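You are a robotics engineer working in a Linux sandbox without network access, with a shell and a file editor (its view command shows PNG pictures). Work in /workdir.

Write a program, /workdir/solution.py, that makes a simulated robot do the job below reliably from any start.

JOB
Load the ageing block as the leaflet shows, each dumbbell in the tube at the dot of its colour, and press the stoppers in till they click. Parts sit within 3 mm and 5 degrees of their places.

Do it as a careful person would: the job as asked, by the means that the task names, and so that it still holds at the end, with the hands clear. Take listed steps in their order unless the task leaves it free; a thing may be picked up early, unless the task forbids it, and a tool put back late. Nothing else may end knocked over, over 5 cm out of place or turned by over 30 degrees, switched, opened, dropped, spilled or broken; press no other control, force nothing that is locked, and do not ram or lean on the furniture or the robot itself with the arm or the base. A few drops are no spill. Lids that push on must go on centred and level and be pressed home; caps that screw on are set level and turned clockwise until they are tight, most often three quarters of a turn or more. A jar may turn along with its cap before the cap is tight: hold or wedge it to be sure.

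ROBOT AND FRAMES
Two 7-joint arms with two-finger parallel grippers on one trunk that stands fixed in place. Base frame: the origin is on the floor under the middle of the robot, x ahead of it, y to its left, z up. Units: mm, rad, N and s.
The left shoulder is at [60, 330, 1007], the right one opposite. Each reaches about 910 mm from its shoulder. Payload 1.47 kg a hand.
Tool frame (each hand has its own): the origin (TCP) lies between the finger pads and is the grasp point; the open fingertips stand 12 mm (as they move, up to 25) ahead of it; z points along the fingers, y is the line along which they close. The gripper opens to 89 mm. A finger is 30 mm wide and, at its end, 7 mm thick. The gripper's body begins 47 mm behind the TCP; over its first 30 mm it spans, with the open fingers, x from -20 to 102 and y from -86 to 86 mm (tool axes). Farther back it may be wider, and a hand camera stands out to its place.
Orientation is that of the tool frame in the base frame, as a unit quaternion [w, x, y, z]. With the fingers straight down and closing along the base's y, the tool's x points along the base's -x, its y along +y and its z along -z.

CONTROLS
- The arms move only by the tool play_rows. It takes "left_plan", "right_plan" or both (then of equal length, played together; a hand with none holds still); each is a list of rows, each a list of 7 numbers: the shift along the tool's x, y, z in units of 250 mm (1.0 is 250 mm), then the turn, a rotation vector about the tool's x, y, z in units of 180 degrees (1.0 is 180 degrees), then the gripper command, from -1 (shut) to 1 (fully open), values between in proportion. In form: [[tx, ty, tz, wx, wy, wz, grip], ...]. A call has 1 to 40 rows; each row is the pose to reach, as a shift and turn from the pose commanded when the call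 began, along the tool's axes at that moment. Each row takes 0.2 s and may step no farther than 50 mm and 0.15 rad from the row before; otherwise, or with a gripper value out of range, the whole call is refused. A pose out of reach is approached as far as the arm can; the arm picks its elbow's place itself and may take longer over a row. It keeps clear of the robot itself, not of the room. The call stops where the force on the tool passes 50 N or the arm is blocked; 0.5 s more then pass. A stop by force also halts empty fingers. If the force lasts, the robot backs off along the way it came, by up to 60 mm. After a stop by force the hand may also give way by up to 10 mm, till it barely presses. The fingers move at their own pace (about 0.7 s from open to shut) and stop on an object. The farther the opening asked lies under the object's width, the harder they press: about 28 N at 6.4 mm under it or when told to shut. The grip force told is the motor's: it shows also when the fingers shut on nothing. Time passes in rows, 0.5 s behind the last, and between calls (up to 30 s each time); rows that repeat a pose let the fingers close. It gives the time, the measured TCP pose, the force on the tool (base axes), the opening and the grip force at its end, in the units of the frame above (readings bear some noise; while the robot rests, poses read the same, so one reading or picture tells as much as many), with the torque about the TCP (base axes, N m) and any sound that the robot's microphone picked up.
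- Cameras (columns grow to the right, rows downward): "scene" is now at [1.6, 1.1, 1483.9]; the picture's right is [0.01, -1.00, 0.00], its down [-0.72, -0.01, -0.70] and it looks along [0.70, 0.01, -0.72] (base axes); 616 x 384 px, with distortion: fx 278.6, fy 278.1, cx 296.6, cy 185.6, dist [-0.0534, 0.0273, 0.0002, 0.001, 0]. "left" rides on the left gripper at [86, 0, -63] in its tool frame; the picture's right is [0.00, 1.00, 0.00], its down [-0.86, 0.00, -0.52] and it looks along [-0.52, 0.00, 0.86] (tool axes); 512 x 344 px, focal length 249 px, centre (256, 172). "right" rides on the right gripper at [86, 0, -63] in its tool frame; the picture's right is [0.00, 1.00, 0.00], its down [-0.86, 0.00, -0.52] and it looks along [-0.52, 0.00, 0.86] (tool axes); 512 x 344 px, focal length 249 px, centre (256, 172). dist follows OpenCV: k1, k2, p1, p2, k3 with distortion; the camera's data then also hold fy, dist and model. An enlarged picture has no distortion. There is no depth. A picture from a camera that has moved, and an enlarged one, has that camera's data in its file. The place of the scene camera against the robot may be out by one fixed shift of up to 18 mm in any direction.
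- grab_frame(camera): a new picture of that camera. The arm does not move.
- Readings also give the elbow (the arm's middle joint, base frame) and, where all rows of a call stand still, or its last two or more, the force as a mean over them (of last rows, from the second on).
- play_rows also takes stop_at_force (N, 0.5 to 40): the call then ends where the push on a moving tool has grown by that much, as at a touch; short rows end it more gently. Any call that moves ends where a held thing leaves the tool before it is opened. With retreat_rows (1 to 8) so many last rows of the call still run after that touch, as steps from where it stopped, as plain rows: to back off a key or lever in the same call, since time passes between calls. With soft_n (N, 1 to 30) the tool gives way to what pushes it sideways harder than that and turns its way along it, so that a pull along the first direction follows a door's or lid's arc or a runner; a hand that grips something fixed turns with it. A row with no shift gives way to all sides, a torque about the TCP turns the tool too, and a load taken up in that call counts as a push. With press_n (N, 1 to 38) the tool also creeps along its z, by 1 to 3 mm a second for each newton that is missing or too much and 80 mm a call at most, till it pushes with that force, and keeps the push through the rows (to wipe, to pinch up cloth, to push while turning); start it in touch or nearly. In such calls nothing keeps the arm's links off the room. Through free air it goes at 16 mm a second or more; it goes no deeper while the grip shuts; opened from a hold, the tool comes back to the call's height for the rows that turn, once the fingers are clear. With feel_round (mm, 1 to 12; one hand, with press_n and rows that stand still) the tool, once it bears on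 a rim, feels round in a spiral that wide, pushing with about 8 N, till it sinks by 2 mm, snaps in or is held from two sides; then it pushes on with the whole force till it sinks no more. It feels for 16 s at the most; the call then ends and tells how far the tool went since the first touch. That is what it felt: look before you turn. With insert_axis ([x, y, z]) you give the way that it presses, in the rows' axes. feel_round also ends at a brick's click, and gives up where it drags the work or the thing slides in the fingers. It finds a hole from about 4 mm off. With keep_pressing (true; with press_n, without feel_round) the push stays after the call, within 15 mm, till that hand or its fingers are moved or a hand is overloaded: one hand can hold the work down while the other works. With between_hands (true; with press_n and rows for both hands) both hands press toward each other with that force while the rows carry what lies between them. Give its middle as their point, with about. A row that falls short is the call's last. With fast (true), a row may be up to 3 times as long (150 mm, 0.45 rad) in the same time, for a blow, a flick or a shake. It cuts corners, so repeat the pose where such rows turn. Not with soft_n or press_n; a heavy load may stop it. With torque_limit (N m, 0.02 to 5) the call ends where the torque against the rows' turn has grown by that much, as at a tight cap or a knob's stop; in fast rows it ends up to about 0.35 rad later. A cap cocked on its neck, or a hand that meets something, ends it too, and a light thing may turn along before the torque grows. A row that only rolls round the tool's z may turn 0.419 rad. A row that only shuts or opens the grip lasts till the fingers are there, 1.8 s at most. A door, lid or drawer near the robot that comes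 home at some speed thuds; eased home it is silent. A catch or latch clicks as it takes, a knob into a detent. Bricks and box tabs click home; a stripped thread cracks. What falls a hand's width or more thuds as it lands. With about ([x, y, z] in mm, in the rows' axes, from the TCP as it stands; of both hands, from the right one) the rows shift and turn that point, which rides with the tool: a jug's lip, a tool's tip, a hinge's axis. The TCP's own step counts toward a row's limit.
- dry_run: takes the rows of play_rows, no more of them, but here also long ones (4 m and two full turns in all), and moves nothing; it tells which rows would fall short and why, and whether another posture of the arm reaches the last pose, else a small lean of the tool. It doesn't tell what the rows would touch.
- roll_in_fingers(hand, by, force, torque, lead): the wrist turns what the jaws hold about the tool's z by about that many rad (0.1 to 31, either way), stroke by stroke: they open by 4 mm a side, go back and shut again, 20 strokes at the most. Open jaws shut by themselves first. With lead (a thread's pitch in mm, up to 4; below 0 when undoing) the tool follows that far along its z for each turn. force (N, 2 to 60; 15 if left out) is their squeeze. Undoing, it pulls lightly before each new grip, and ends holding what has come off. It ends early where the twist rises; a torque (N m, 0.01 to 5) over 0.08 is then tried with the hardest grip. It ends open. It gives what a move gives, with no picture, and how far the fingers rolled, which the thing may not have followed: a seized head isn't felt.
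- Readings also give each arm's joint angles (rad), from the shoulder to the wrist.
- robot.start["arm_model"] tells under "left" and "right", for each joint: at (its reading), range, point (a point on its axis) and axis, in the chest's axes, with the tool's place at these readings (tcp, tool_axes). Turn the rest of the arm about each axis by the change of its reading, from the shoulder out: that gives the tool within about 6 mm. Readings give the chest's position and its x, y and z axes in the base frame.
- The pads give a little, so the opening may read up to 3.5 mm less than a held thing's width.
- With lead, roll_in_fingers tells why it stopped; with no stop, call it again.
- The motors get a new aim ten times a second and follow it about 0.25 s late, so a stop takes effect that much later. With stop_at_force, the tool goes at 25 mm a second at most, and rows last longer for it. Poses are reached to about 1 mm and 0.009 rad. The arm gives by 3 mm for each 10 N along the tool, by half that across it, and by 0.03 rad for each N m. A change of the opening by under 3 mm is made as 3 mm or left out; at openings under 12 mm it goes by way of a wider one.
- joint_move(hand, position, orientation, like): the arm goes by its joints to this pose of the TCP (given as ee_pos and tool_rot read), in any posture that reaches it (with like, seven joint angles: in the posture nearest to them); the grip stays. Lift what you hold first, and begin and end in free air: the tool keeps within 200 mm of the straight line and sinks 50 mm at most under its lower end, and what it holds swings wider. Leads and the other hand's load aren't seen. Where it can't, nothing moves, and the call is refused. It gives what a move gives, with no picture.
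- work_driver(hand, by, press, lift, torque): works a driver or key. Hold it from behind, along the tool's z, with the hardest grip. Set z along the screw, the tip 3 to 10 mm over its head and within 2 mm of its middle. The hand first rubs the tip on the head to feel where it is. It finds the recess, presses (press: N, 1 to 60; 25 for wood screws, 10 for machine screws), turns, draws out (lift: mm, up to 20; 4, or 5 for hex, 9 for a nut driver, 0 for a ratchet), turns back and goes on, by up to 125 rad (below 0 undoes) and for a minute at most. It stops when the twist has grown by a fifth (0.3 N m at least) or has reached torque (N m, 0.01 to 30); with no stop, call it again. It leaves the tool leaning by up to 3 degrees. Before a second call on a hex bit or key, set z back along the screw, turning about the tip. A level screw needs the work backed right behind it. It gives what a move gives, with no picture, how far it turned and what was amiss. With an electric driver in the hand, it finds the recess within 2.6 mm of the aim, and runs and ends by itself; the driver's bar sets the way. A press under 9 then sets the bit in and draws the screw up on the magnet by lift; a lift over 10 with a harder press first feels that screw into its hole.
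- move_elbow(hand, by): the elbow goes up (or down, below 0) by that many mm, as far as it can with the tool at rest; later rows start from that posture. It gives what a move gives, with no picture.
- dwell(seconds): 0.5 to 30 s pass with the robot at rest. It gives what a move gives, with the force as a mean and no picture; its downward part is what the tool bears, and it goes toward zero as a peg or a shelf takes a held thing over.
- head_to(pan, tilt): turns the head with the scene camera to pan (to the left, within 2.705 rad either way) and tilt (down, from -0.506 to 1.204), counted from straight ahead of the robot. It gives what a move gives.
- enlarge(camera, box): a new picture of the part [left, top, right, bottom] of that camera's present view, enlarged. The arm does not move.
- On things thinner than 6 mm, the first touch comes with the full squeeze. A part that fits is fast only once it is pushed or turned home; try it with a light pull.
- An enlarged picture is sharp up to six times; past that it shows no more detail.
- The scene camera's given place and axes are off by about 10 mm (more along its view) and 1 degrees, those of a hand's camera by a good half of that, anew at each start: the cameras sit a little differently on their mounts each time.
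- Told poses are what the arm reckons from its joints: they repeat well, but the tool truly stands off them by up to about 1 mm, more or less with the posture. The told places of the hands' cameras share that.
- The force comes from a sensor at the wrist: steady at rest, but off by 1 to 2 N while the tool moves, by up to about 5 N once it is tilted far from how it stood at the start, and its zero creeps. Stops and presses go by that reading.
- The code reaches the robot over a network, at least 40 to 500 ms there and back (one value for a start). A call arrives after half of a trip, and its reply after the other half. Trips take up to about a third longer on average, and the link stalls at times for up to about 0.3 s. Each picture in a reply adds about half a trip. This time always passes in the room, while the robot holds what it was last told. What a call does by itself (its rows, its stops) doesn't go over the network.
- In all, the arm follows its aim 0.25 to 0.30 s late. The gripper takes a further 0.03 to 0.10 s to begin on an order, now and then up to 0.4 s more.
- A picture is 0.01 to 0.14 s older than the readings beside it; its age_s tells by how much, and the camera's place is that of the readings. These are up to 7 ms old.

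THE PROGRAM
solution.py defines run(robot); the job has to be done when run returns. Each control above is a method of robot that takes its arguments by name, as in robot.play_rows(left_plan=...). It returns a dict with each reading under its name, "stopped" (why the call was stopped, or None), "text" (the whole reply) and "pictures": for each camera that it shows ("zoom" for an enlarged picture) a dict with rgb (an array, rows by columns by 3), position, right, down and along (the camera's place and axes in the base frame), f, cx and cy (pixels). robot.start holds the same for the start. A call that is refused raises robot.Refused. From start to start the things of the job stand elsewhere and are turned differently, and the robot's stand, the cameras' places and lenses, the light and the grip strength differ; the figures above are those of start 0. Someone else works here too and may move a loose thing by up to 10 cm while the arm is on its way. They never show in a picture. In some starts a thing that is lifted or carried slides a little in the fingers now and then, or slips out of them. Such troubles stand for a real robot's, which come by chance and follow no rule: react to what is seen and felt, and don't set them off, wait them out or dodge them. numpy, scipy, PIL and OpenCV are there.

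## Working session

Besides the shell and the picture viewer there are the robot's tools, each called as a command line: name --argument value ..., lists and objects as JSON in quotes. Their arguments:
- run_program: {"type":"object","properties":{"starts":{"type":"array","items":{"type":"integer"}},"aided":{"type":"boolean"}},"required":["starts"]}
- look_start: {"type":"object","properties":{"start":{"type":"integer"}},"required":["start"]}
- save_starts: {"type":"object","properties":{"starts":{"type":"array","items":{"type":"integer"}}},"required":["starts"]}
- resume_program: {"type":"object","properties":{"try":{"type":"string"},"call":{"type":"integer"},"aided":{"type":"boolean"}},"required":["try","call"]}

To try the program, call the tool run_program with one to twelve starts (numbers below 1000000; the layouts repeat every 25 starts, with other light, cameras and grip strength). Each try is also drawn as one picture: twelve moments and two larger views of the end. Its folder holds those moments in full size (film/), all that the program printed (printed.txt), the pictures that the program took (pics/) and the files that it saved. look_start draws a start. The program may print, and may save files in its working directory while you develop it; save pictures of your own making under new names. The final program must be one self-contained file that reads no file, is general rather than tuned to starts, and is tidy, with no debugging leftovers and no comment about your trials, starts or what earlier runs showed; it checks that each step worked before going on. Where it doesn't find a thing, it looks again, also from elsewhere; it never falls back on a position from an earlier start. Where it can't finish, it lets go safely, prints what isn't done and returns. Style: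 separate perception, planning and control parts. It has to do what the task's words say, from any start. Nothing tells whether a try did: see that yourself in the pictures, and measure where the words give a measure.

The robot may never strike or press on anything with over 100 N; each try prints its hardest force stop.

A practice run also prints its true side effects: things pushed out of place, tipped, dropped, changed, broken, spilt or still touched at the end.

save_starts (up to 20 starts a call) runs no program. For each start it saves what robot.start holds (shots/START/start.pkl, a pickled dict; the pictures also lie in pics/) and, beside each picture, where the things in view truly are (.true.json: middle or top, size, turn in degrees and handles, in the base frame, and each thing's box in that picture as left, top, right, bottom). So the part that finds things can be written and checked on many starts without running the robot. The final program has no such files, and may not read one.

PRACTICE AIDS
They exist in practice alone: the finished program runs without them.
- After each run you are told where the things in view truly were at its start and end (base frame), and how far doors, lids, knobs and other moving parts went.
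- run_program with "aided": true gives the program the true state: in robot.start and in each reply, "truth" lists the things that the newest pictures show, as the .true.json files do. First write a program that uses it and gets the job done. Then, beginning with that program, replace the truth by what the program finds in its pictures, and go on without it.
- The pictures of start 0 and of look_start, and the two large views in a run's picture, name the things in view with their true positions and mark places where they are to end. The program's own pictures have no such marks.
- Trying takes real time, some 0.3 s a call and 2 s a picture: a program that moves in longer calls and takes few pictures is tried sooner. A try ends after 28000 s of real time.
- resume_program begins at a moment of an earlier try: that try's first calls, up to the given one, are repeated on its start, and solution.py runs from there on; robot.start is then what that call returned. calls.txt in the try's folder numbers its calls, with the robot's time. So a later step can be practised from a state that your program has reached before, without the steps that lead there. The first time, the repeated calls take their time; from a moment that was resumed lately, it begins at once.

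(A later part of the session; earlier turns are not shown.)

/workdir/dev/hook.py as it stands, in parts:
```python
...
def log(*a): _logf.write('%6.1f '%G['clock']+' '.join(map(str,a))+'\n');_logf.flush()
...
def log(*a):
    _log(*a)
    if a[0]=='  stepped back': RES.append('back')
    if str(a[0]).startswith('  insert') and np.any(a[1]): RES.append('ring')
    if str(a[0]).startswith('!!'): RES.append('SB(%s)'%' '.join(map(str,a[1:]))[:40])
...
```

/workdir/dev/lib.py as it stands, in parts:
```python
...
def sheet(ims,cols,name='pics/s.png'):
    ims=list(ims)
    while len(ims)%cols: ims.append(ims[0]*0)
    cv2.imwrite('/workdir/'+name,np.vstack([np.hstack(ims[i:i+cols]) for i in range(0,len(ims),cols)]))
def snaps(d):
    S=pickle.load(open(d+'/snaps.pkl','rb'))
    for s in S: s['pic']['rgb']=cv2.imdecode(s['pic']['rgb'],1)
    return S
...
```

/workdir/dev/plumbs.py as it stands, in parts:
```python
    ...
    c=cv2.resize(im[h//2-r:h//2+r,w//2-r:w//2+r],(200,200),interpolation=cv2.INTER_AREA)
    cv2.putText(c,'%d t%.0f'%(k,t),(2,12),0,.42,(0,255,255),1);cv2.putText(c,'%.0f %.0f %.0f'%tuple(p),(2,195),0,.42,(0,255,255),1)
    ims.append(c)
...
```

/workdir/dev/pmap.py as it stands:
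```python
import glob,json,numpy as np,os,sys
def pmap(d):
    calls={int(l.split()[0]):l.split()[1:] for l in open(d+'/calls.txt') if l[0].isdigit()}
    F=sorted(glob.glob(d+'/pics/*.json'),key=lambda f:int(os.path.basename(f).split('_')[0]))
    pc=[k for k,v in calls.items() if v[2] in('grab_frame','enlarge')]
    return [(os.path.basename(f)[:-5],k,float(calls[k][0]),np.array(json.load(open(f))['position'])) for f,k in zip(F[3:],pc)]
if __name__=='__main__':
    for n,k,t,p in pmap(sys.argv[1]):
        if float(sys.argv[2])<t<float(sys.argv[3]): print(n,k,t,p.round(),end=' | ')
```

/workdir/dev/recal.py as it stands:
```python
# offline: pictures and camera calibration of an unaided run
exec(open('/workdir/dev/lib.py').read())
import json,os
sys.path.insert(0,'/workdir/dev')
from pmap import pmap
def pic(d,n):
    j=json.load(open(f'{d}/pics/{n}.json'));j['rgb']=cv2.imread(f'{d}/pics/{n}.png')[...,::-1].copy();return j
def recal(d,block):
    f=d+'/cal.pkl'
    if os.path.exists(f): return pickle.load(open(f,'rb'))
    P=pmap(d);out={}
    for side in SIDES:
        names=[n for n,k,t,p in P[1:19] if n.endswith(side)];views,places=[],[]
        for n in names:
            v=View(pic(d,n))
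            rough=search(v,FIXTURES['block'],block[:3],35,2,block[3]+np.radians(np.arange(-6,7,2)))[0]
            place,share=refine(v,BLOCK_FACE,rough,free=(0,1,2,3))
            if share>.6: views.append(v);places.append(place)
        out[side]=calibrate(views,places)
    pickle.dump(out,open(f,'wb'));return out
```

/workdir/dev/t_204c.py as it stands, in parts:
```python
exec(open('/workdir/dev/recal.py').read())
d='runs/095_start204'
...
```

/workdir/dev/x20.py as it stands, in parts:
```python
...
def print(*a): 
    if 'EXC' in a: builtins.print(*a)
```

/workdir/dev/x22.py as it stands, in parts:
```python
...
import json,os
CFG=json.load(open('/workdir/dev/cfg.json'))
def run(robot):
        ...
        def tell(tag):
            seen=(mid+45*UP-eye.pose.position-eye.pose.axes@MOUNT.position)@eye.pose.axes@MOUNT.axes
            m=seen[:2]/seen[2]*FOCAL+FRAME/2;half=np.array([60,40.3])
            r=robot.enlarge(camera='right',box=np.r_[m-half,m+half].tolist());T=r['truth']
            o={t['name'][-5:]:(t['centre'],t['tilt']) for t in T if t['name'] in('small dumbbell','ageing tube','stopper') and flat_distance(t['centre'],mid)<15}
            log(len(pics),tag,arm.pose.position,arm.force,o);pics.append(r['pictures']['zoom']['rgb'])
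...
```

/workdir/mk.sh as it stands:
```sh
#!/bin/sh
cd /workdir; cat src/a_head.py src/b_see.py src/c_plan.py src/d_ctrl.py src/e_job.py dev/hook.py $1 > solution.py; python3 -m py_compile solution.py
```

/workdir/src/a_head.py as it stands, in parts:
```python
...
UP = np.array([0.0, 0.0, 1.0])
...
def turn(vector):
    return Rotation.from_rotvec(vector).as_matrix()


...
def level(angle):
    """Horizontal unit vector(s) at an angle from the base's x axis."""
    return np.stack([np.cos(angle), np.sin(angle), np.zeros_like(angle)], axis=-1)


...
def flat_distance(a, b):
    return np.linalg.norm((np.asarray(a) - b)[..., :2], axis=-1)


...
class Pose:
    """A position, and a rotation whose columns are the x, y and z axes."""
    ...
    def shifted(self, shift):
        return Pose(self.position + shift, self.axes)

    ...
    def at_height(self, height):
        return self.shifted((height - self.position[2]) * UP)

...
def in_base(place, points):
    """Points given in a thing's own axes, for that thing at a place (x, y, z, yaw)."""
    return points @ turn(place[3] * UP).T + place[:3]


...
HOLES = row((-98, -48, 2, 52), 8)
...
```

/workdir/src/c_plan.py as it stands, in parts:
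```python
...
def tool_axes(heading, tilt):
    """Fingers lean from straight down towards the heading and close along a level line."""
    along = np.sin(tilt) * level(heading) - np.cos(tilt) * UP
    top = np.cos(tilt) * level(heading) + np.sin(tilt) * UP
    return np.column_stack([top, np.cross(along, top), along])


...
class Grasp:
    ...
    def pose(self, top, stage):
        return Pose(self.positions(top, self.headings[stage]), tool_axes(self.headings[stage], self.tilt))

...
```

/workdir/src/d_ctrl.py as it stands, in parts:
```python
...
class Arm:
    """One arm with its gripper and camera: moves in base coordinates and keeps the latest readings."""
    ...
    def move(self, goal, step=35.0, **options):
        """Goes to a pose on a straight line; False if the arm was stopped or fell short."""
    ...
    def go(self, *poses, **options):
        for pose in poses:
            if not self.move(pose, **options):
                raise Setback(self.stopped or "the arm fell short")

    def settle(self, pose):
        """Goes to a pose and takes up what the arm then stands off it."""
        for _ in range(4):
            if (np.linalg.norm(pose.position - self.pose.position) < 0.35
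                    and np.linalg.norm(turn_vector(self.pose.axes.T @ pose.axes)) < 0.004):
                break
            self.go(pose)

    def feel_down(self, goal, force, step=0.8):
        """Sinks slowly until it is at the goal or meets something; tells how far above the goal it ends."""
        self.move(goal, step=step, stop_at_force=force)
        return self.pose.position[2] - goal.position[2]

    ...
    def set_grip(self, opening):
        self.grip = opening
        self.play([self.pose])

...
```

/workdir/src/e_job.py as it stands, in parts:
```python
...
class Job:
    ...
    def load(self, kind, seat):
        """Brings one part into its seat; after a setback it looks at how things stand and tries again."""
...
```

View /workdir/pics/s.png

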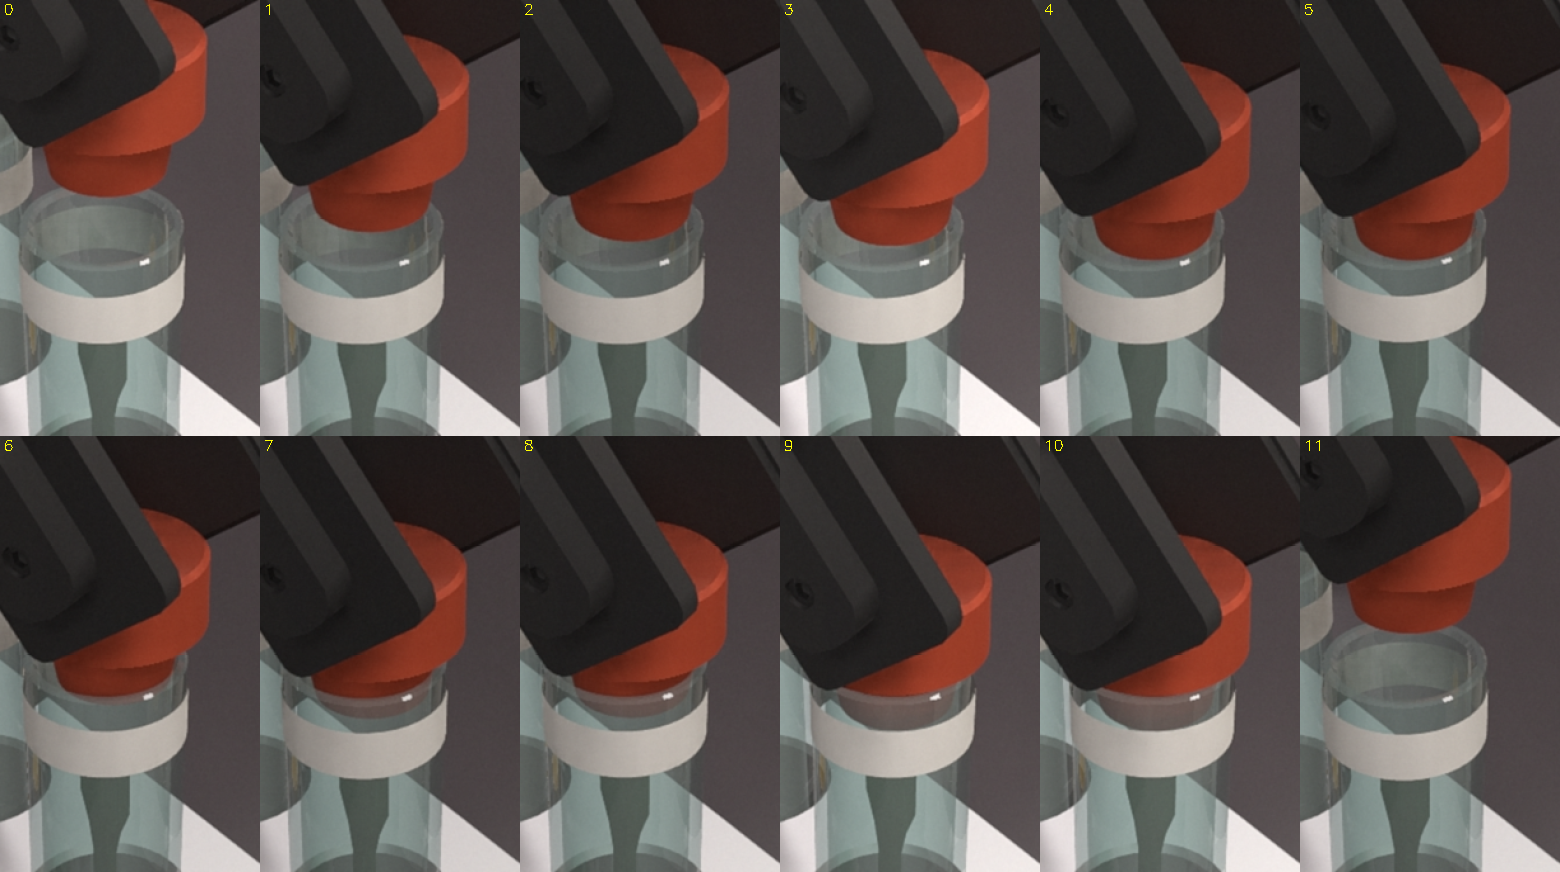

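```bash
cd /workdir && cat > dev/x23.py <<'E'
# dev: resumed with a stopper held; many descents into the tubes, till each dumbbell topples
import json,os,random
CFG=json.load(open('/workdir/dev/cfg.json'))
def run(robot):
    try:
        G['job']=type('J',(),{'hand':None});arm=Arm(robot,'left');arm.grip=30;eye=Arm(robot,'right');rnd=random.SystemRandom()
        B=np.array([664.2,-53.8,830,np.radians(-58.1)]);R=turn(B[3]*UP);p0=arm.pose;hold=np.array([2.55,-.6,0])
        for seat in (3,2,1,0):
            mid=in_base(B,HOLES[seat]+58*UP);h=np.radians(80)
            eye.go(Pose(np.r_[mid[:2],1010]-190*level(h),tool_axes(h,1.45)));G['truth']=robot.grab_frame(camera='right')['truth']
            def get(n):
                t=[t for t in G['truth'] if t['name']==n and flat_distance(t['centre'],mid)<15]
                return (np.round((np.array(t[0]['centre'])-mid)@R,1)[:2].tolist(),t[0]['tilt']) if t else None
            base=Pose(np.r_[(mid-hold)[:2],p0.position[2]],p0.axes)
            arm.go(arm.pose.at_height(1005),base.at_height(1005))
            for k in range(CFG['n']):
                mode=rnd.choice(CFG['modes']);off=R@np.array([rnd.uniform(-1,1),rnd.choice([-1,1])*rnd.uniform(*CFG['r']),0])
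                p=base.shifted(off);arm.settle(p);G['truth']=robot.grab_frame(camera='right')['truth'] if get('stopper') is None else G['truth']
                before=(get('stopper'),get('ageing tube'),get('small dumbbell'));a=arm.pose.position
                if mode=='std': short=arm.feel_down(p.shifted(-23.5*UP),3)
                elif mode=='short': short=arm.feel_down(p.shifted(-20*UP),3)
                elif mode=='plain': arm.move(p.shifted(-20*UP),step=.8);short=0
                elif mode=='slow': short=arm.feel_down(p.shifted(-23.5*UP),3,step=.3)
                b=arm.pose.position;F=arm.force;st=arm.stopped;after=(get('stopper'),get('ageing tube'),get('small dumbbell'))
                arm.go(arm.pose.at_height(p.position[2]),step=1.5);d=get('small dumbbell')
                bad=d is None or d[1]>3
                log(seat,mode,'off',(off@R)[:2].round(1),'drift',((b-a)@R)[:2].round(1),'z%.1f'%b[2],'S' if st else '-',*before,'>',*after,'TOPPLED %s'%(d,) if bad else '')
                if bad: break
    except Exception as e: log(traceback.format_exc());print('EXC',repr(e)[:80])
E
echo '{"n":16,"modes":["std"],"r":[0.3,2.0]}' > dev/cfg.json; ./mk.sh dev/x23.py
```

```text
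(no output)
```

resume_program --try "095_start204" --call 615 --aided true

```text
start 204: the program ran to its end; ended at 1793 s after 310 calls; force stops 0; side effects: ta stopper0 is still touched; picture: runs/103_start204/film.png
truly, at the start (base frame, mm): ageing block middle [664.0, -54.0, 855.0], turned -58.0 degrees; ageing tube middle [744.0, 328.0, 888.0], turned -108.0 degrees; small dumbbell middle [635.0, 251.0, 875.0], turned -108.0 degrees; vent pipe middle [645.0, -255.0, 873.0], turned -75.0 degrees; ageing tube middle [727.0, 277.0, 888.0], turned -108.0 degrees; small dumbbell middle [669.0, 353.0, 875.0], turned -108.0 degrees; vent pipe middle [657.0, -298.0, 873.0], turned -75.0 degrees; ageing tube middle [710.0, 226.0, 888.0], turned -108.0 degrees; small dumbbell middle [618.0, 199.0, 875.0], turned -108.0 degrees; vent pipe middle [668.0, -340.0, 873.0], turned -75.0 degrees; ageing tube middle [692.0, 175.0, 888.0], turned -108.0 degrees; small dumbbell middle [652.0, 302.0, 875.0], turned -108.0 degrees; vent pipe middle [679.0, -383.0, 873.0], turned -75.0 degrees; dial thermometer middle [690.0, -426.0, 875.0], turned -75.0 degrees; stopper middle [574.0, -283.0, 851.0], turned -75.0 degrees; stopper middle [588.0, -335.0, 851.0], turned -75.0 degrees
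truly, at the end (base frame, mm): ageing block middle [664.0, -54.0, 855.0], turned -58.0 degrees; ageing tube middle [618.0, 33.0, 888.0], turned -130.0 degrees; small dumbbell middle [617.0, 34.0, 879.0], turned -55.0 degrees; vent pipe middle [645.0, -254.0, 873.0], turned -74.0 degrees; ageing tube middle [645.0, -9.0, 888.0], turned -125.0 degrees; small dumbbell middle [646.0, -7.0, 879.0], turned -59.0 degrees; vent pipe middle [656.0, -297.0, 873.0], turned -75.0 degrees; ageing tube middle [672.0, -51.0, 888.0], turned -125.0 degrees; small dumbbell middle [676.0, -49.0, 879.0], turned -60.0 degrees; vent pipe middle [668.0, -340.0, 873.0], turned -75.0 degrees; ageing tube middle [698.0, -94.0, 888.0], turned -118.0 degrees; small dumbbell middle [694.0, -96.0, 879.0], turned 121.0 degrees; vent pipe middle [679.0, -383.0, 873.0], turned -75.0 degrees; stopper middle [618.0, 33.0, 962.0], turned -65.0 degrees; stopper middle [588.0, -335.0, 851.0], turned -75.0 degrees; stopper middle [602.0, -387.0, 851.0], turned -75.0 degrees
```

```bash
cd /workdir; D=$(ls -d runs/* | tail -1); cat $D/log.txt | tr -d '[](),' | cut -c8-
```

```text
3 std off  0.4 -0.7 drift 0.1 0.5 z971.2 - 0.8 -1.1 0 -1.4 -0.9 0 -1.4 -0.9 0 > 0.8 -1.1 0 -0.0 -0.5 0 -0.0 -0.5 0 
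3 std off -0.1 -0.8 drift  1.4 -0.2 z971.6 - -0.0 -0.5 1 -0.0 -0.5 0 -0.0 -0.5 0 > 0.8 -1.1 0 -0.0 -0.5 0 0.4 -5.5 7 TOPPLED -0.4 -5.0 7
2 std off  0.6 -1.  drift -0.7 -1.1 z971.5 - 2.0 -0.1 1 -0.8 -0.7 0 -0.8 -0.7 0 > 1.4 -1.0 1 0.1 -1.3 1 0.6 -0.4 1 
2 std off  0.4 -0.4 drift  0.3 -0.4 z971.3 - 0.6 -0.4 0 0.1 -1.3 0 -0.3 0.1 0 > 0.6 -0.4 1 0.6 -0.4 0 1.1 0.4 0 
2 std off -0.2  1.4 drift -0.5 -1.1 z971.3 - 0.3 1.0 0 0.6 -0.4 0 1.1 0.4 0 > -0.3 0.1 1 0.6 -0.4 0 0.3 1.0 0 
2 std off -0.6 -1.4 drift 0.8 0.6 z971.3 - -0.5 -2.1 1 -0.3 0.1 0 0.3 1.0 0 > 0.1 -1.3 1 0.6 -0.4 0 0.3 1.0 0 
2 std off -0.7  0.9 drift 0.1 0.  z971.1 - -0.3 0.1 0 0.6 -0.4 0 0.3 1.0 0 > -0.3 0.1 0 -0.3 0.1 0 0.3 1.0 0 
2 std off -0.7 -0.8 drift -1.   1.1 z971.3 - 0.9 -1.8 1 -0.3 0.1 0 0.3 1.0 0 > -0.3 0.1 1 -0.3 0.1 0 0.3 1.0 0 
2 std off -0.1  1.4 drift  0.2 -0.1 z971.4 S 0.3 1.0 0 -0.3 0.1 0 0.3 1.0 0 > 0.3 1.0 0 -0.3 0.1 1 0.3 1.0 1 
2 std off -0.2  1.9 drift  0.4 -0.1 z971.4 S 0.3 1.0 0 -0.3 0.1 0 0.3 1.0 0 > 0.3 1.0 0 -0.3 0.1 1 0.3 1.0 1 
2 std off -0.6 -1.6 drift  0.8 -0.5 z971.2 - -0.8 -0.7 0 -0.8 -0.7 0 -0.3 0.1 0 > 0.1 -1.3 0 0.1 -1.3 0 0.6 -0.4 0 
2 std off -0.5 -0.8 drift -0.  -0.6 z971.2 - -0.8 -0.7 0 0.1 -1.3 0 0.6 -0.4 0 > 0.1 -1.3 1 0.1 -1.3 0 0.6 -0.4 0 
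2 std off -0.3  1.3 drift  0.6 -1.1 z971.3 S -0.6 1.5 0 0.1 -1.3 0 0.6 -0.4 0 > 1.1 0.4 1 0.6 -0.4 0 0.3 1.0 0 
2 std off -1.  -1.4 drift -0.1 -0.1 z971.4 - 0.1 -1.3 0 -0.8 -0.7 0 -0.3 0.1 0 > 0.1 -1.3 0 0.1 -1.3 0 -0.3 0.1 0 
2 std off -0.9 -1.  drift -1.  -0.2 z971.2 - 0.1 -1.3 0 0.1 -1.3 0 -0.3 0.1 0 > -0.8 -0.7 0 0.1 -1.3 0 -0.3 0.1 0 
2 std off  0.5 -0.5 drift -0.4  0.1 z971.2 - 1.4 -1.0 0 0.1 -1.3 0 0.6 -0.4 0 > 0.6 -0.4 0 0.6 -0.4 0 0.6 -0.4 0 
2 std off  0.  -1.3 drift -0.1  0.6 z971.3 - 0.9 -1.8 0 0.6 -0.4 0 0.6 -0.4 0 > 0.1 -1.3 0 0.6 -0.4 0 0.6 -0.4 0 
2 std off -0.7  1.8 drift 1.2 0.1 z971.5 - -0.6 1.5 0 0.6 -0.4 0 0.6 -0.4 0 > 0.3 1.0 0 -0.3 0.1 1 0.7 5.4 7 TOPPLED 0.2 4.6 6
1 std off -0.3  1.2 drift -0.7  0.4 z971.2 S 0.3 0.2 0 -1.6 -0.9 0 -1.9 0.4 0 > -0.5 0.8 0 -0.5 0.8 0 -0.8 2.1 0 
1 std off  0.3 -1.8 drift 0.2 1.1 z971.2 - 1.0 -2.5 0 -0.5 0.8 0 -1.3 1.3 0 > 0.7 -1.2 0 0.7 -1.2 0 -1.0 -0.1 0 
1 std off 0.8 0.7 drift -1.1  1.5 z971.5 - 2.6 0.0 0 -0.2 -0.6 0 -0.5 0.8 0 > 1.4 1.9 0 0.3 0.2 1 0.0 1.6 1 
1 std off -0.1  1.5 drift  0.4 -0.  z971.2 S 0.3 0.2 0 0.3 0.2 1 -0.8 2.1 1 > 0.9 1.1 0 0.3 0.2 0 -0.8 2.1 0 
1 std off  0.3 -0.4 drift -0.3 -1.1 z971.4 - 1.2 -0.3 0 -0.2 -0.6 0 -0.5 0.8 0 > 0.7 -1.2 0 0.7 -1.2 0 -0.5 0.8 0 
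1 std off  0.6 -1.5 drift -1.5 -0.5 z971.2 S 2.0 -0.8 0 0.7 -1.2 0 -0.5 0.8 0 > 0.1 -2.0 0 0.7 -1.2 0 -0.5 0.8 0 
1 std off  0.8 -1.9 drift -0.3  1.2 z971.5 - 1.8 -3.1 1 -0.2 -0.6 0 -1.3 1.3 0 > 1.5 -1.7 0 0.7 -1.2 1 -0.5 0.8 1 
1 std off -0.7 -1.1 drift -0.3  0.1 z971.2 - 0.1 -2.0 0 -0.2 -0.6 0 -0.5 0.8 0 > -0.2 -0.6 0 -0.2 -0.6 0 -0.5 0.8 0 
1 std off  0.6 -0.6 drift 0.1 0.5 z971.1 S 0.7 -1.2 0 -0.2 -0.6 0 -0.5 0.8 0 > 1.2 -0.3 0 0.7 -1.2 0 -0.5 0.8 0 
1 std off  0.7 -0.7 drift -0.1  1.  z971.2 - 0.7 -1.2 0 0.7 -1.2 0 -0.5 0.8 0 > 1.2 -0.3 0 0.7 -1.2 0 -0.5 0.8 0 
1 std off -0.3  0.9 drift 0.2 0.2 z971.4 - 0.3 0.2 0 0.7 -1.2 0 -0.5 0.8 0 > -0.5 0.8 0 0.3 0.2 0 -0.8 2.1 0 
1 std off 0.9 2.  drift -0.5 -1.2 z971.5 S 1.4 1.9 0 0.3 0.2 0 0.0 1.6 0 > 0.9 1.1 0 0.3 0.2 1 0.0 1.6 1 
1 std off -1.   0.8 drift -0.2  0.1 z970.9 - -0.5 0.8 1 -0.2 -0.6 0 -0.5 0.8 0 > -0.5 0.8 0 -1.0 -0.1 0 -1.3 1.3 0 
1 std off -0.1  1.7 drift  1.1 -0.3 z971.4 S 0.0 1.6 0 -1.0 -0.1 0 -1.3 1.3 0 > 0.9 1.1 0 0.3 0.2 1 -0.8 2.1 1 
1 std off -0.4  0.6 drift -0.6  0.1 z971.1 - 0.3 0.2 0 0.3 0.2 1 -0.8 2.1 1 > -0.5 0.8 0 0.3 0.2 0 -0.8 2.1 0 
1 std off -0.5  0.5 drift -0.2 -0.1 z971.1 - 0.3 0.2 0 0.3 0.2 0 -0.8 2.1 0 > -0.2 -0.6 0 0.3 0.2 0 -0.8 2.1 0 
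0 std off 0.9 0.7 drift 0.8 0.3 z981.6 S 1.0 0.3 0 -0.1 -1.4 0 -1.5 -1.7 0 > 2.3 0.7 0 -0.1 -1.4 0 -1.5 -1.7 0 
0 std off 0.8 1.5 drift 0.8 0.8 z981.6 S 0.1 0.9 0 -0.1 -1.4 0 -1.5 -1.7 0 > 2.0 2.0 0 -0.1 -1.4 0 -1.5 -1.7 0 
0 std off  0.8 -1.2 drift 0.8 1.1 z971.5 S 0.7 -1.9 0 -0.1 -1.4 0 -1.5 -1.7 0 > 1.3 -1.0 0 0.4 -0.5 1 -1.0 -0.8 1 
0 std off -0.3  0.4 drift -0.1  0.6 z971.1 - 0.4 -0.5 0 -0.1 -1.4 0 -1.0 -0.8 0 > 1.0 0.3 0 0.4 -0.5 1 -1.0 -0.8 1 
0 std off -0.2 -0.5 drift 0.9 0.1 z971.1 - -0.4 0.0 0 0.4 -0.5 0 -1.0 -0.8 0 > 0.4 -0.5 0 0.4 -0.5 0 -1.0 -0.8 0 
0 std off  0.2 -1.4 drift -0.3 -0.1 z971.3 - 1.3 -1.0 0 0.4 -0.5 0 -1.0 -0.8 0 > 0.7 -1.9 0 0.4 -0.5 0 -1.0 -0.8 0 
0 std off 0.  0.7 drift 0.5 0.  z971.1 - -0.4 0.0 0 -0.4 0.0 0 -1.8 -0.3 0 > 1.0 0.3 0 -0.4 0.0 0 -1.8 -0.3 0 
0 std off -0.7  1.8 drift -0.3 -0.4 z971.3 S -0.2 2.2 0 -0.4 0.0 0 -1.8 -0.3 0 > -0.7 1.4 0 -0.4 0.0 1 -1.8 -0.3 1 
0 std off  0.9 -1.9 drift  0.5 -0.5 z981.1 S 1.6 -2.4 0 -0.4 0.0 0 -1.8 -0.3 0 > 1.6 -2.4 0 -0.1 -1.4 1 -1.5 -1.7 1 
0 std off 0.7 1.8 drift -0.7 -0.9 z971.3 - 1.5 1.2 0 -0.4 0.0 0 -1.8 -0.3 0 > 0.1 0.9 0 -0.4 0.0 1 -1.8 -0.3 1 
0 std off -0.7  0.5 drift  0.8 -0.  z971.1 - -0.4 0.0 0 -1.0 -0.8 0 -2.3 -1.1 0 > 0.1 0.9 0 -0.4 0.0 0 -1.8 -0.3 0 
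0 std off  1.  -1.2 drift  0.3 -1.1 z971.4 - 1.3 -1.0 0 -0.4 0.0 0 -1.8 -0.3 0 > 1.6 -2.4 0 0.4 -0.5 1 -1.0 -0.8 1 
0 std off 0.6 1.9 drift  0.6 -0.  z981.6 S 0.6 1.7 0 -1.0 -0.8 0 -1.5 -1.7 0 > 2.0 2.0 0 0.4 -0.5 0 -1.5 -1.7 0 
0 std off -0.8 -0.9 drift 0.5 0.8 z971.1 S -0.6 -2.2 0 -1.0 -0.8 0 -1.5 -1.7 0 > -0.1 -1.4 0 -0.1 -1.4 0 -1.5 -1.7 0 
0 std off -0.7 -1.5 drift -0.7  0.8 z971.1 - 0.2 -2.7 0 -0.1 -1.4 0 -1.5 -1.7 0 > -0.6 -2.2 0 -0.1 -1.4 0 -1.5 -1.7 0 
0 std off -0.5 -1.3 drift -0.1  0.3 z971.2 - -0.1 -1.4 0 -0.1 -1.4 0 -1.5 -1.7 0 > -0.1 -1.4 0 -0.1 -1.4 0 -1.5 -1.7 0 
```

```bash
cd /workdir && cat > dev/x24.py <<'E'
# dev: resumed with a stopper held; lets it fall into the tubes many times
import json,os,random
CFG=json.load(open('/workdir/dev/cfg.json'))
def run(robot):
    try:
        G['job']=type('J',(),{'hand':None});arm=Arm(robot,'left');arm.grip=30;eye=Arm(robot,'right');rnd=random.SystemRandom()
        B=np.array([664.2,-53.8,830,np.radians(-58.1)]);R=turn(B[3]*UP);p0=arm.pose;hold=np.array([2.55,-.6,0]);count=0
        for seat in (3,2,1,0):
            mid=in_base(B,HOLES[seat]+58*UP);h=np.radians(80)
            eye.go(Pose(np.r_[mid[:2],1010]-190*level(h),tool_axes(h,1.45)));G['truth']=robot.grab_frame(camera='right')['truth']
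            def raw(n):
                t=[t for t in G['truth'] if t['name']==n and flat_distance(t['centre'],mid)<15]
                return t[0] if t else None
            def get(n):
                t=raw(n);return (np.round((np.array(t['centre'])-mid)@R,1)[:2].tolist(),t['tilt']) if t else None
            def at(c,z): return Pose(np.r_[(np.array(c)-hold)[:2],z],p0.axes)
            arm.go(arm.pose.at_height(1005),at(mid,1005))
            for k in range(CFG['n']):
                count+=1
                if count>CFG['total']: return
                fall=rnd.choice(CFG['falls']);off=R@np.array([rnd.uniform(-.7,.7),rnd.choice([-1,1])*rnd.uniform(*CFG['r']),0])
                c=np.array(raw('ageing tube')['centre'])+off
                arm.go(at(c,985));arm.go(at(c,985))
                if get('stopper') is None: G['truth']=robot.grab_frame(camera='right')['truth']
                arm.move(at(c,971.2+fall),step=1.2,stop_at_force=3);st=arm.stopped
                before=(get('stopper'),raw('stopper')['centre'][2],get('ageing tube'),get('small dumbbell'))
                if st: log(seat,'rim',*before);arm.go(arm.pose.at_height(985),step=1.5);continue
                arm.set_grip(38);after=(get('stopper'),raw('stopper')['centre'][2],get('ageing tube'),get('small dumbbell'))
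                arm.go(at(raw('stopper')['centre'],971.2+raw('stopper')['centre'][2]-940),step=4);d=get('small dumbbell');bad=d is None or d[1]>3
                log(seat,fall,*before,'>',*after,'TOPPLED %s'%(d,) if bad else '','snap' in arm.text or '')
                arm.set_grip(30);arm.go(arm.pose.at_height(985),step=2.5);d=get('small dumbbell')
                if d is None or d[1]>3: log('next (regrip)' if not bad else 'next');break
    except Exception as e: log(traceback.format_exc());print('EXC',repr(e)[:80])
E
echo '{"n":40,"total":60,"falls":[7.5],"r":[0.3,1.3]}' > dev/cfg.json; ./mk.sh dev/x24.py
```

```text
(no output)
```

resume_program --try "095_start204" --call 615 --aided true

```text
start 204: the program ran to its end; ended at 1658 s after 428 calls; force stops 0; side effects: ta stopper0 is still touched; picture: runs/104_start204/film.png
truly, at the start (base frame, mm): ageing block middle [664.0, -54.0, 855.0], turned -58.0 degrees; ageing tube middle [744.0, 328.0, 888.0], turned -108.0 degrees; small dumbbell middle [635.0, 251.0, 875.0], turned -108.0 degrees; vent pipe middle [645.0, -255.0, 873.0], turned -75.0 degrees; ageing tube middle [727.0, 277.0, 888.0], turned -108.0 degrees; small dumbbell middle [669.0, 353.0, 875.0], turned -108.0 degrees; vent pipe middle [657.0, -298.0, 873.0], turned -75.0 degrees; ageing tube middle [710.0, 226.0, 888.0], turned -108.0 degrees; small dumbbell middle [618.0, 199.0, 875.0], turned -108.0 degrees; vent pipe middle [668.0, -340.0, 873.0], turned -75.0 degrees; ageing tube middle [692.0, 175.0, 888.0], turned -108.0 degrees; small dumbbell middle [652.0, 302.0, 875.0], turned -108.0 degrees; vent pipe middle [679.0, -383.0, 873.0], turned -75.0 degrees; dial thermometer middle [690.0, -426.0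, 875.0], turned -75.0 degrees; stopper middle [574.0, -283.0, 851.0], turned -75.0 degrees; stopper middle [588.0, -335.0, 851.0], turned -75.0 degrees
truly, at the end (base frame, mm): ageing block middle [664.0, -54.0, 855.0], turned -58.0 degrees; ageing tube middle [618.0, 33.0, 888.0], turned -133.0 degrees; small dumbbell middle [617.0, 34.0, 879.0], turned -57.0 degrees; vent pipe middle [645.0, -254.0, 873.0], turned -74.0 degrees; ageing tube middle [644.0, -8.0, 888.0], turned -124.0 degrees; small dumbbell middle [645.0, -7.0, 879.0], turned -58.0 degrees; vent pipe middle [656.0, -297.0, 873.0], turned -75.0 degrees; ageing tube middle [671.0, -51.0, 888.0], turned -124.0 degrees; small dumbbell middle [672.0, -51.0, 879.0], turned -58.0 degrees; vent pipe middle [668.0, -340.0, 873.0], turned -75.0 degrees; ageing tube middle [698.0, -94.0, 888.0], turned -119.0 degrees; small dumbbell middle [698.0, -94.0, 879.0], turned 122.0 degrees; vent pipe middle [679.0, -383.0, 873.0], turned -75.0 degrees; dial thermometer middle [690.0, -426.0, 875.0], turned -75.0 degrees; stopper middle [671.0, -52.0, 955.0], turned -80.0 degrees; stopper middle [588.0, -335.0, 851.0], turned -75.0 degrees
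```

```bash
cd /workdir; D=$(ls -d runs/* | tail -1); cat $D/log.txt | tr -d '[](),' | cut -c8-
```

```text
3 7.5 -0.5 -1.4 0 948.0 -1.4 -0.9 0 -1.4 -0.9 0 > -1.4 -0.9 0 940.0 -1.4 -0.9 0 -1.4 -0.9 0  
3 7.5 -1.9 -1.7 0 948.0 -1.4 -0.9 0 -1.4 -0.9 0 > -1.4 -0.9 0 940.0 -1.4 -0.9 0 -1.4 -0.9 0  
3 7.5 -0.5 -1.4 0 949.0 -1.4 -0.9 0 -1.4 -0.9 0 > -0.5 -1.4 0 940.0 -0.5 -1.4 0 -0.5 -1.4 0  
3 7.5 0.8 -1.1 0 948.0 -0.0 -0.5 0 -0.5 -1.4 0 > -1.4 -0.9 0 940.0 -0.0 -0.5 0 -0.5 -1.4 0  
3 7.5 1.2 -2.5 0 948.0 -0.0 -0.5 0 -0.5 -1.4 0 > -0.5 -1.4 0 940.0 -0.0 -0.5 0 -0.5 -1.4 0  
3 7.5 0.5 0.3 1 948.0 -0.0 -0.5 0 -0.5 -1.4 0 > -0.9 -0.0 0 940.0 -0.0 -0.5 0 -0.5 -1.4 0  
3 7.5 -0.0 -0.5 1 948.0 -0.0 -0.5 0 -0.5 -1.4 0 > -0.0 -0.5 0 940.0 -0.0 -0.5 0 -0.5 -1.4 0  
3 7.5 0.3 -1.9 1 948.0 -0.0 -0.5 0 -0.5 -1.4 0 > -0.9 -0.0 0 940.0 -0.0 -0.5 0 -0.5 -1.4 0  
3 7.5 -0.0 -0.5 0 947.0 -0.0 -0.5 0 -0.5 -1.4 0 > -1.4 -0.9 0 940.0 -0.0 -0.5 0 -0.5 -1.4 0  
3 7.5 1.4 -0.2 0 948.0 -0.0 -0.5 0 -0.0 -0.5 0 > -0.0 -0.5 0 940.0 -0.0 -0.5 0 -0.0 -0.5 0  
3 7.5 -1.1 -2.2 0 947.0 -0.0 -0.5 0 -0.0 -0.5 0 > -0.0 -0.5 0 940.0 -0.0 -0.5 0 -0.5 -1.4 0  
3 7.5 0.3 -1.9 0 948.0 -0.0 -0.5 0 -0.5 -1.4 0 > -0.0 -0.5 0 940.0 -0.0 -0.5 0 -0.5 -1.4 0  
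3 7.5 1.4 -0.2 0 948.0 -0.0 -0.5 0 -0.5 -1.4 0 > -0.0 -0.5 0 940.0 -0.0 -0.5 0 -0.5 -1.4 0  
3 7.5 -1.1 -2.2 1 947.0 -0.0 -0.5 0 -0.5 -1.4 0 > -0.0 -0.5 0 940.0 -0.0 -0.5 0 -0.5 -1.4 0  
3 7.5 -0.2 -2.8 0 949.0 -0.0 -0.5 0 -0.5 -1.4 0 > -0.0 -0.5 0 940.0 -0.0 -0.5 0 -0.5 -1.4 0  
3 7.5 1.4 -0.2 0 948.0 -0.0 -0.5 0 -0.5 -1.4 0 > -0.5 -1.4 0 940.0 -0.0 -0.5 0 -0.5 -1.4 0  
3 7.5 0.5 0.3 0 948.0 -0.0 -0.5 0 -0.5 -1.4 0 > -0.5 -1.4 0 940.0 -0.0 -0.5 0 -0.5 -1.4 0  
3 7.5 1.2 -2.5 0 948.0 -0.0 -0.5 0 -0.5 -1.4 0 > -0.0 -0.5 0 940.0 -0.0 -0.5 0 -0.5 -1.4 0  
3 7.5 0.3 -1.9 0 949.0 -0.0 -0.5 0 -0.5 -1.4 0 > -0.0 -0.5 0 940.0 -0.0 -0.5 0 -0.5 -1.4 0  
3 7.5 -0.0 -0.5 0 948.0 -0.0 -0.5 0 -0.5 -1.4 0 > -0.0 -0.5 0 940.0 -0.0 -0.5 0 -0.5 -1.4 0  
3 7.5 0.5 0.3 0 948.0 -0.0 -0.5 0 -0.5 -1.4 0 > -0.0 -0.5 0 940.0 -0.0 -0.5 0 -0.5 -1.4 0  
3 7.5 -0.5 -1.4 1 948.0 -0.0 -0.5 0 -0.5 -1.4 0 > -0.0 -0.5 0 940.0 -0.0 -0.5 0 -0.5 -1.4 0  
3 7.5 -0.9 -0.0 1 948.0 -0.0 -0.5 0 -0.5 -1.4 0 > -0.0 -0.5 0 940.0 -0.0 -0.5 0 -0.5 -1.4 0  
3 7.5 0.5 0.3 0 949.0 -0.0 -0.5 0 -0.5 -1.4 0 > -0.0 -0.5 0 940.0 -0.0 -0.5 0 -0.0 -0.5 0  
3 7.5 -0.0 -0.5 1 948.0 -0.0 -0.5 0 -0.0 -0.5 0 > -0.0 -0.5 0 940.0 -0.0 -0.5 0 -0.0 -0.5 0  
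3 7.5 -1.1 -2.2 0 947.0 -0.0 -0.5 0 -0.0 -0.5 0 > -0.0 -0.5 0 940.0 -0.0 -0.5 0 -0.0 -0.5 0  
3 7.5 1.2 -2.5 0 948.0 -0.0 -0.5 0 -0.5 -1.4 0 > -0.0 -0.5 0 940.0 -0.0 -0.5 0 -0.0 -0.5 0  
3 7.5 -0.0 -0.5 0 947.0 -0.0 -0.5 0 -0.0 -0.5 0 > -0.5 -1.4 0 940.0 -0.0 -0.5 0 -0.0 -0.5 0  
3 7.5 0.5 0.3 1 948.0 -0.0 -0.5 0 -0.0 -0.5 0 > -0.0 -0.5 0 940.0 -0.0 -0.5 0 -0.0 -0.5 0  
3 7.5 -0.5 -1.4 0 948.0 -0.0 -0.5 0 -0.0 -0.5 0 > -0.0 -0.5 0 940.0 -0.0 -0.5 0 -0.0 -0.5 0  
3 7.5 1.4 -0.2 1 948.0 -0.0 -0.5 0 -0.0 -0.5 0 > -0.0 -0.5 0 940.0 -0.0 -0.5 0 -0.0 -0.5 0  
3 7.5 0.3 -1.9 0 948.0 -0.0 -0.5 0 -0.0 -0.5 0 > -0.0 -0.5 0 940.0 -0.0 -0.5 0 -0.0 -0.5 0  
3 7.5 0.8 -1.1 1 948.0 -0.0 -0.5 0 -0.0 -0.5 0 > -0.0 -0.5 0 940.0 -0.0 -0.5 0 -0.0 -0.5 0  
3 7.5 0.8 -1.1 0 948.0 -0.0 -0.5 0 -0.0 -0.5 0 > -0.0 -0.5 0 940.0 -0.0 -0.5 0 -0.0 -0.5 0  
3 7.5 0.3 -1.9 0 947.0 -0.0 -0.5 0 -0.0 -0.5 0 > -0.0 -0.5 0 940.0 -0.0 -0.5 0 -0.0 -0.5 0  
3 7.5 0.5 0.3 0 947.0 -0.0 -0.5 0 -0.0 -0.5 0 > -0.0 -0.5 0 940.0 -0.0 -0.5 0 -0.0 -0.5 0  
3 7.5 -0.5 -1.4 0 947.0 -0.0 -0.5 0 -0.0 -0.5 0 > -0.0 -0.5 0 940.0 -0.0 -0.5 0 -0.0 -0.5 0  
3 7.5 -0.0 -0.5 0 948.0 -0.0 -0.5 0 -0.0 -0.5 0 > -0.0 -0.5 0 940.0 -0.0 -0.5 0 -0.0 -0.5 0  
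3 7.5 0.3 -1.9 1 948.0 -0.0 -0.5 0 -0.0 -0.5 0 > -0.0 -0.5 0 940.0 -0.0 -0.5 0 -0.0 -0.5 0  
3 7.5 -0.2 -2.8 0 948.0 -0.0 -0.5 0 -0.0 -0.5 0 > -0.0 -0.5 0 940.0 -0.0 -0.5 0 -0.0 -0.5 0  
2 7.5 -0.3 0.1 0 948.0 -0.8 -0.7 0 -0.8 -0.7 0 > -0.8 -0.7 0 940.0 -0.8 -0.7 0 -0.3 0.1 0  
2 7.5 -0.5 -2.1 0 949.0 -0.8 -0.7 0 -0.3 0.1 0 > -0.8 -0.7 0 940.0 -0.8 -0.7 0 -0.3 0.1 0  
2 7.5 -1.8 -2.4 0 948.0 -0.8 -0.7 0 -0.3 0.1 0 > -0.8 -0.7 0 940.0 -0.8 -0.7 0 -0.3 0.1 0  
2 7.5 -1.1 0.6 0 949.0 -0.8 -0.7 0 -0.3 0.1 0 > -0.8 -0.7 0 940.0 -0.8 -0.7 0 -0.3 0.1 0  
2 7.5 -1.3 -1.6 0 949.0 -0.8 -0.7 0 -0.3 0.1 0 > -0.8 -0.7 0 940.0 -0.8 -0.7 0 -0.3 0.1 0  
2 7.5 -1.6 -0.2 1 948.0 -0.8 -0.7 0 -0.3 0.1 0 > -0.8 -0.7 0 940.0 -0.8 -0.7 0 -0.3 0.1 0  
2 7.5 -2.0 1.2 0 948.0 -0.8 -0.7 0 -0.3 0.1 0 > -0.8 -0.7 0 940.0 -0.8 -0.7 0 -1.1 0.6 0  
2 7.5 0.9 -1.8 1 948.0 -0.8 -0.7 0 -0.3 0.1 0 > -0.8 -0.7 0 940.0 -0.8 -0.7 0 -1.1 0.6 0  
2 7.5 -1.6 -0.2 0 947.0 -0.8 -0.7 0 -0.3 0.1 0 > -0.8 -0.7 0 940.0 -0.8 -0.7 0 -0.3 0.1 0  
2 7.5 -0.5 -2.1 0 948.0 -0.8 -0.7 0 -0.3 0.1 0 > -0.8 -0.7 0 940.0 -0.8 -0.7 0 -0.3 0.1 0  
2 7.5 -1.3 -1.6 1 948.0 -0.8 -0.7 0 -0.3 0.1 0 > -0.8 -0.7 0 940.0 -0.8 -0.7 0 -0.3 0.1 0  
2 7.5 -0.3 0.1 1 948.0 -0.8 -0.7 0 -0.3 0.1 0 > -0.8 -0.7 0 940.0 -0.8 -0.7 0 -0.3 0.1 0  
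2 7.5 -1.8 -2.4 0 948.0 -0.8 -0.7 0 -0.3 0.1 0 > -0.8 -0.7 0 940.0 -0.8 -0.7 0 -0.3 0.1 0  
2 7.5 0.4 -2.7 0 949.0 -0.8 -0.7 0 -0.3 0.1 0 > 0.1 -1.3 0 940.0 -0.8 -0.7 0 -0.3 0.1 0  
2 7.5 -0.5 -2.1 0 948.0 -0.8 -0.7 0 -0.3 0.1 0 > 0.1 -1.3 0 940.0 0.1 -1.3 0 -0.3 0.1 0  
2 7.5 -0.1 -3.5 0 948.0 0.1 -1.3 1 -0.8 -0.7 1 > -0.8 -0.7 0 940.0 -0.8 -0.7 0 -0.3 0.1 0  
2 7.5 0.4 -2.7 0 948.0 -0.8 -0.7 0 -0.3 0.1 0 > -0.8 -0.7 0 940.0 -0.8 -0.7 0 -0.3 0.1 0  
2 7.5 -1.0 -3.0 0 948.0 -0.8 -0.7 0 -0.3 0.1 0 > -0.8 -0.7 0 940.0 -0.8 -0.7 0 -0.3 0.1 0  
2 7.5 0.6 -0.4 0 947.0 -0.8 -0.7 0 -0.3 0.1 0 > -0.8 -0.7 0 940.0 -0.8 -0.7 0 -0.3 0.1 0  
2 7.5 -0.8 -0.7 0 948.0 -0.8 -0.7 0 -0.3 0.1 0 > -0.8 -0.7 0 940.0 -0.8 -0.7 0 -0.3 0.1 0  
```

```bash
cd /workdir && grep -l "END" runs/*/printed.txt | wc -l; grep -h "END" runs/0[6-9]*/printed.txt | sed 's/.*END/END/' | tr '\n' ' ' | cut -c1-3500; echo; grep -l LEANS runs/*/printed.txt | while read f; do echo $f $(grep -o "LEANS[0-9]" $f | tr '\n' ' '); done; grep -h "placed vent" runs/*/log.txt | wc -l
```

```text
50
END[(0, 3), (0, 0), (0, 2), (0, 1)] t=1727 END[(0, 0), (0, 1), (0, 1), (0, 1)] t=2134 END[(0, 5), (0, 2), (0, 2), (7, 6)] t=1997 END[(0, 1), (0, 1), (0, 2), (0, 1)] t=1746 END[(0, 4), (0, 1), (0, 2), (0, 3)] t=1747 END[(0, 1), (0, 1), (0, 2), (0, 1)] t=1654 END[(0, 1), None, (0, 2), (0, 4)] t=1714 END[(0, 2), (0, 1), (0, 2), (0, 2)] t=1848 END[(0, 2), (0, 0), (0, 1), (0, 2)] t=1571 END[(0, 2), (0, 0), (0, 2), (0, 0)] t=1767 END[(0, 3), (0, 1), (0, 1), (0, 2)] t=1637 END[(0, 0), (0, 1), (0, 0), (0, 2)] t=1852 END[(0, 0), (0, 1), (0, 2), (0, 1)] t=1890 END[(0, 0), (0, 2), (0, 1), (0, 0)] t=1615 

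runs/021_start34/printed.txt LEANS0
runs/025_start56/printed.txt LEANS1 LEANS1
runs/031_start54/printed.txt LEANS3
runs/060_start128/printed.txt LEANS3 LEANS3
207
```

```bash
cd /workdir && cat > dev/holes.py <<'E'
# sheet of the plumb views through the stoppers' holes of unaided runs
import sys
exec(open('/workdir/dev/recal.py').read())
ims=[]
for d in sys.argv[1:]:
    row_=[]
    for n,k,t,p in pmap(d):
        if not n.endswith('zoom') or not 1117<p[2]<1128: continue
        j=pic(d,n)
        if j['along'][2]>-0.8: continue
        im=j['rgb'].astype(float);red=(im[...,0]>1.6*im[...,1])&(im[...,0]>70)
        lab,c=ndimage.label(ndimage.binary_fill_holes(red)&~red)
        if not c: continue
        sizes=ndimage.sum(lab>0,lab,range(1,c+1));i=np.argmax(sizes)+1;y,x=ndimage.center_of_mass(lab==i)
        r=j['f']*6.5/170
        if not .4<sizes[i-1]/(np.pi*(r*4/6.5)**2)<1.5: continue
        M=np.array([[80/r,0,80-x*80/r],[0,80/r,80-y*80/r]]);c=cv2.warpAffine(j['rgb'][...,::-1],M,(160,160),flags=cv2.INTER_CUBIC)
        c=(255*(c/255.)**.55).astype('u1');cv2.putText(c,'%s %d'%(d[-3:],k),(2,12),0,.42,(0,0,0),1);cv2.putText(c,'%.0f %.0f'%tuple(p[:2]),(2,156),0,.42,(0,0,0),1);row_.append(c)
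    ims+=(row_+[np.zeros((160,160,3),'u1')]*5)[:5]
sheet(ims,10)
E
python dev/holes.py runs/095_start20[0-4]
```

```text
(no output)
```

View /workdir/pics/s.png

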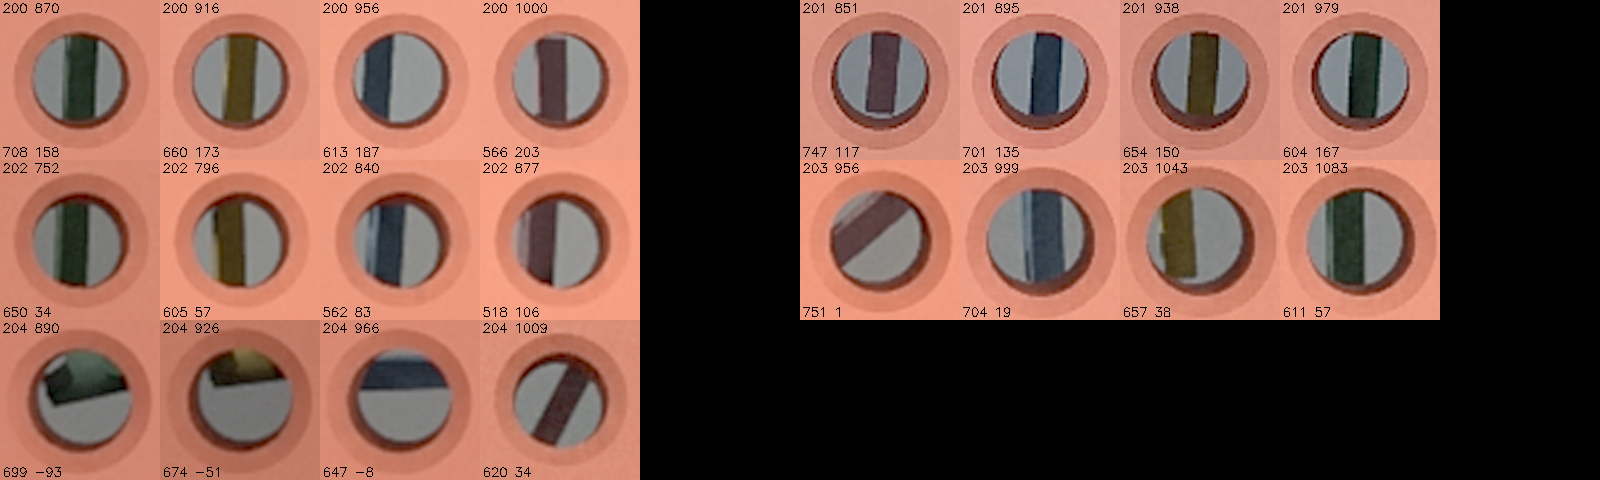

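```bash
cd /workdir && cat > dev/t_walk.py <<'E'
# how the dumbbells' true places change over the stopper and the vent steps, from aided snaps
exec(open('dev/lib.py').read())
import os
out={'stop':[],'vent':[]}
for d in sorted(glob.glob('runs/0*_start*')):
    if int(d[5:8])<20 or not os.path.exists(d+'/snaps.pkl'): continue
    try: S=pickle.load(open(d+'/snaps.pkl','rb'))
    except Exception: continue
    if not S or 'block' not in S[-1]['places']: continue
    B=S[-1]['places']['block']
    for seat in range(4):
        mid=in_base(B,HOLES[seat]+49*UP);st={0:[],1:[],2:[]}
        for s in S:
            T=[t for t in s['truth'] if flat_distance(t['centre'],mid)<14]
            D=[t for t in T if t['name']=='small dumbbell' and abs(t['centre'][2]-879)<3]
            stage=2 if any(t['name']=='vent pipe' and abs(t['centre'][2]-956)<2 for t in T) else 1 if any(t['name']=='stopper' and abs(t['centre'][2]-939)<1 for t in T) else 0
            if st[2]: stage=2
            elif st[1] and stage==0: stage=1
            if D: st[stage].append((np.array(D[0]['centre'][:2]),D[0]['tilt'],s['tag']))
        for a,b,k in((0,1,'stop'),(1,2,'vent')):
            if st[a] and st[b]:
                p,q=st[a][-1],st[b][-1]
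                if k=='vent': p=st[1][0]
                out[k].append(np.linalg.norm(p[0]-q[0]))
                if p[1]<3<q[1]: print(d,seat,k,p,q)
for k,v in out.items(): v=np.array(v);print(k,len(v),np.sqrt((v[v<3.5]**2).mean()),(v>1.9).mean())
E
timeout 500 python dev/t_walk.py
```

```text
runs/025_start56 1 stop (array([697.,  34.]), 0, '/load:stop/follow') (array([695.,  38.]), 6, '/load:vent/follow')
runs/031_start50 3 vent (array([709., 156.]), 0, '/load:stop/follow') (array([710., 152.]), 7, 'closing')
runs/060_start128 3 stop (array([609.,  58.]), 0, '/load:stop/follow') (array([610.,  62.]), 7, '/load:vent/follow')
stop 175 0.7292406375912212 0.022857142857142857
vent 161 0.3872983346207417 0.012422360248447204
```

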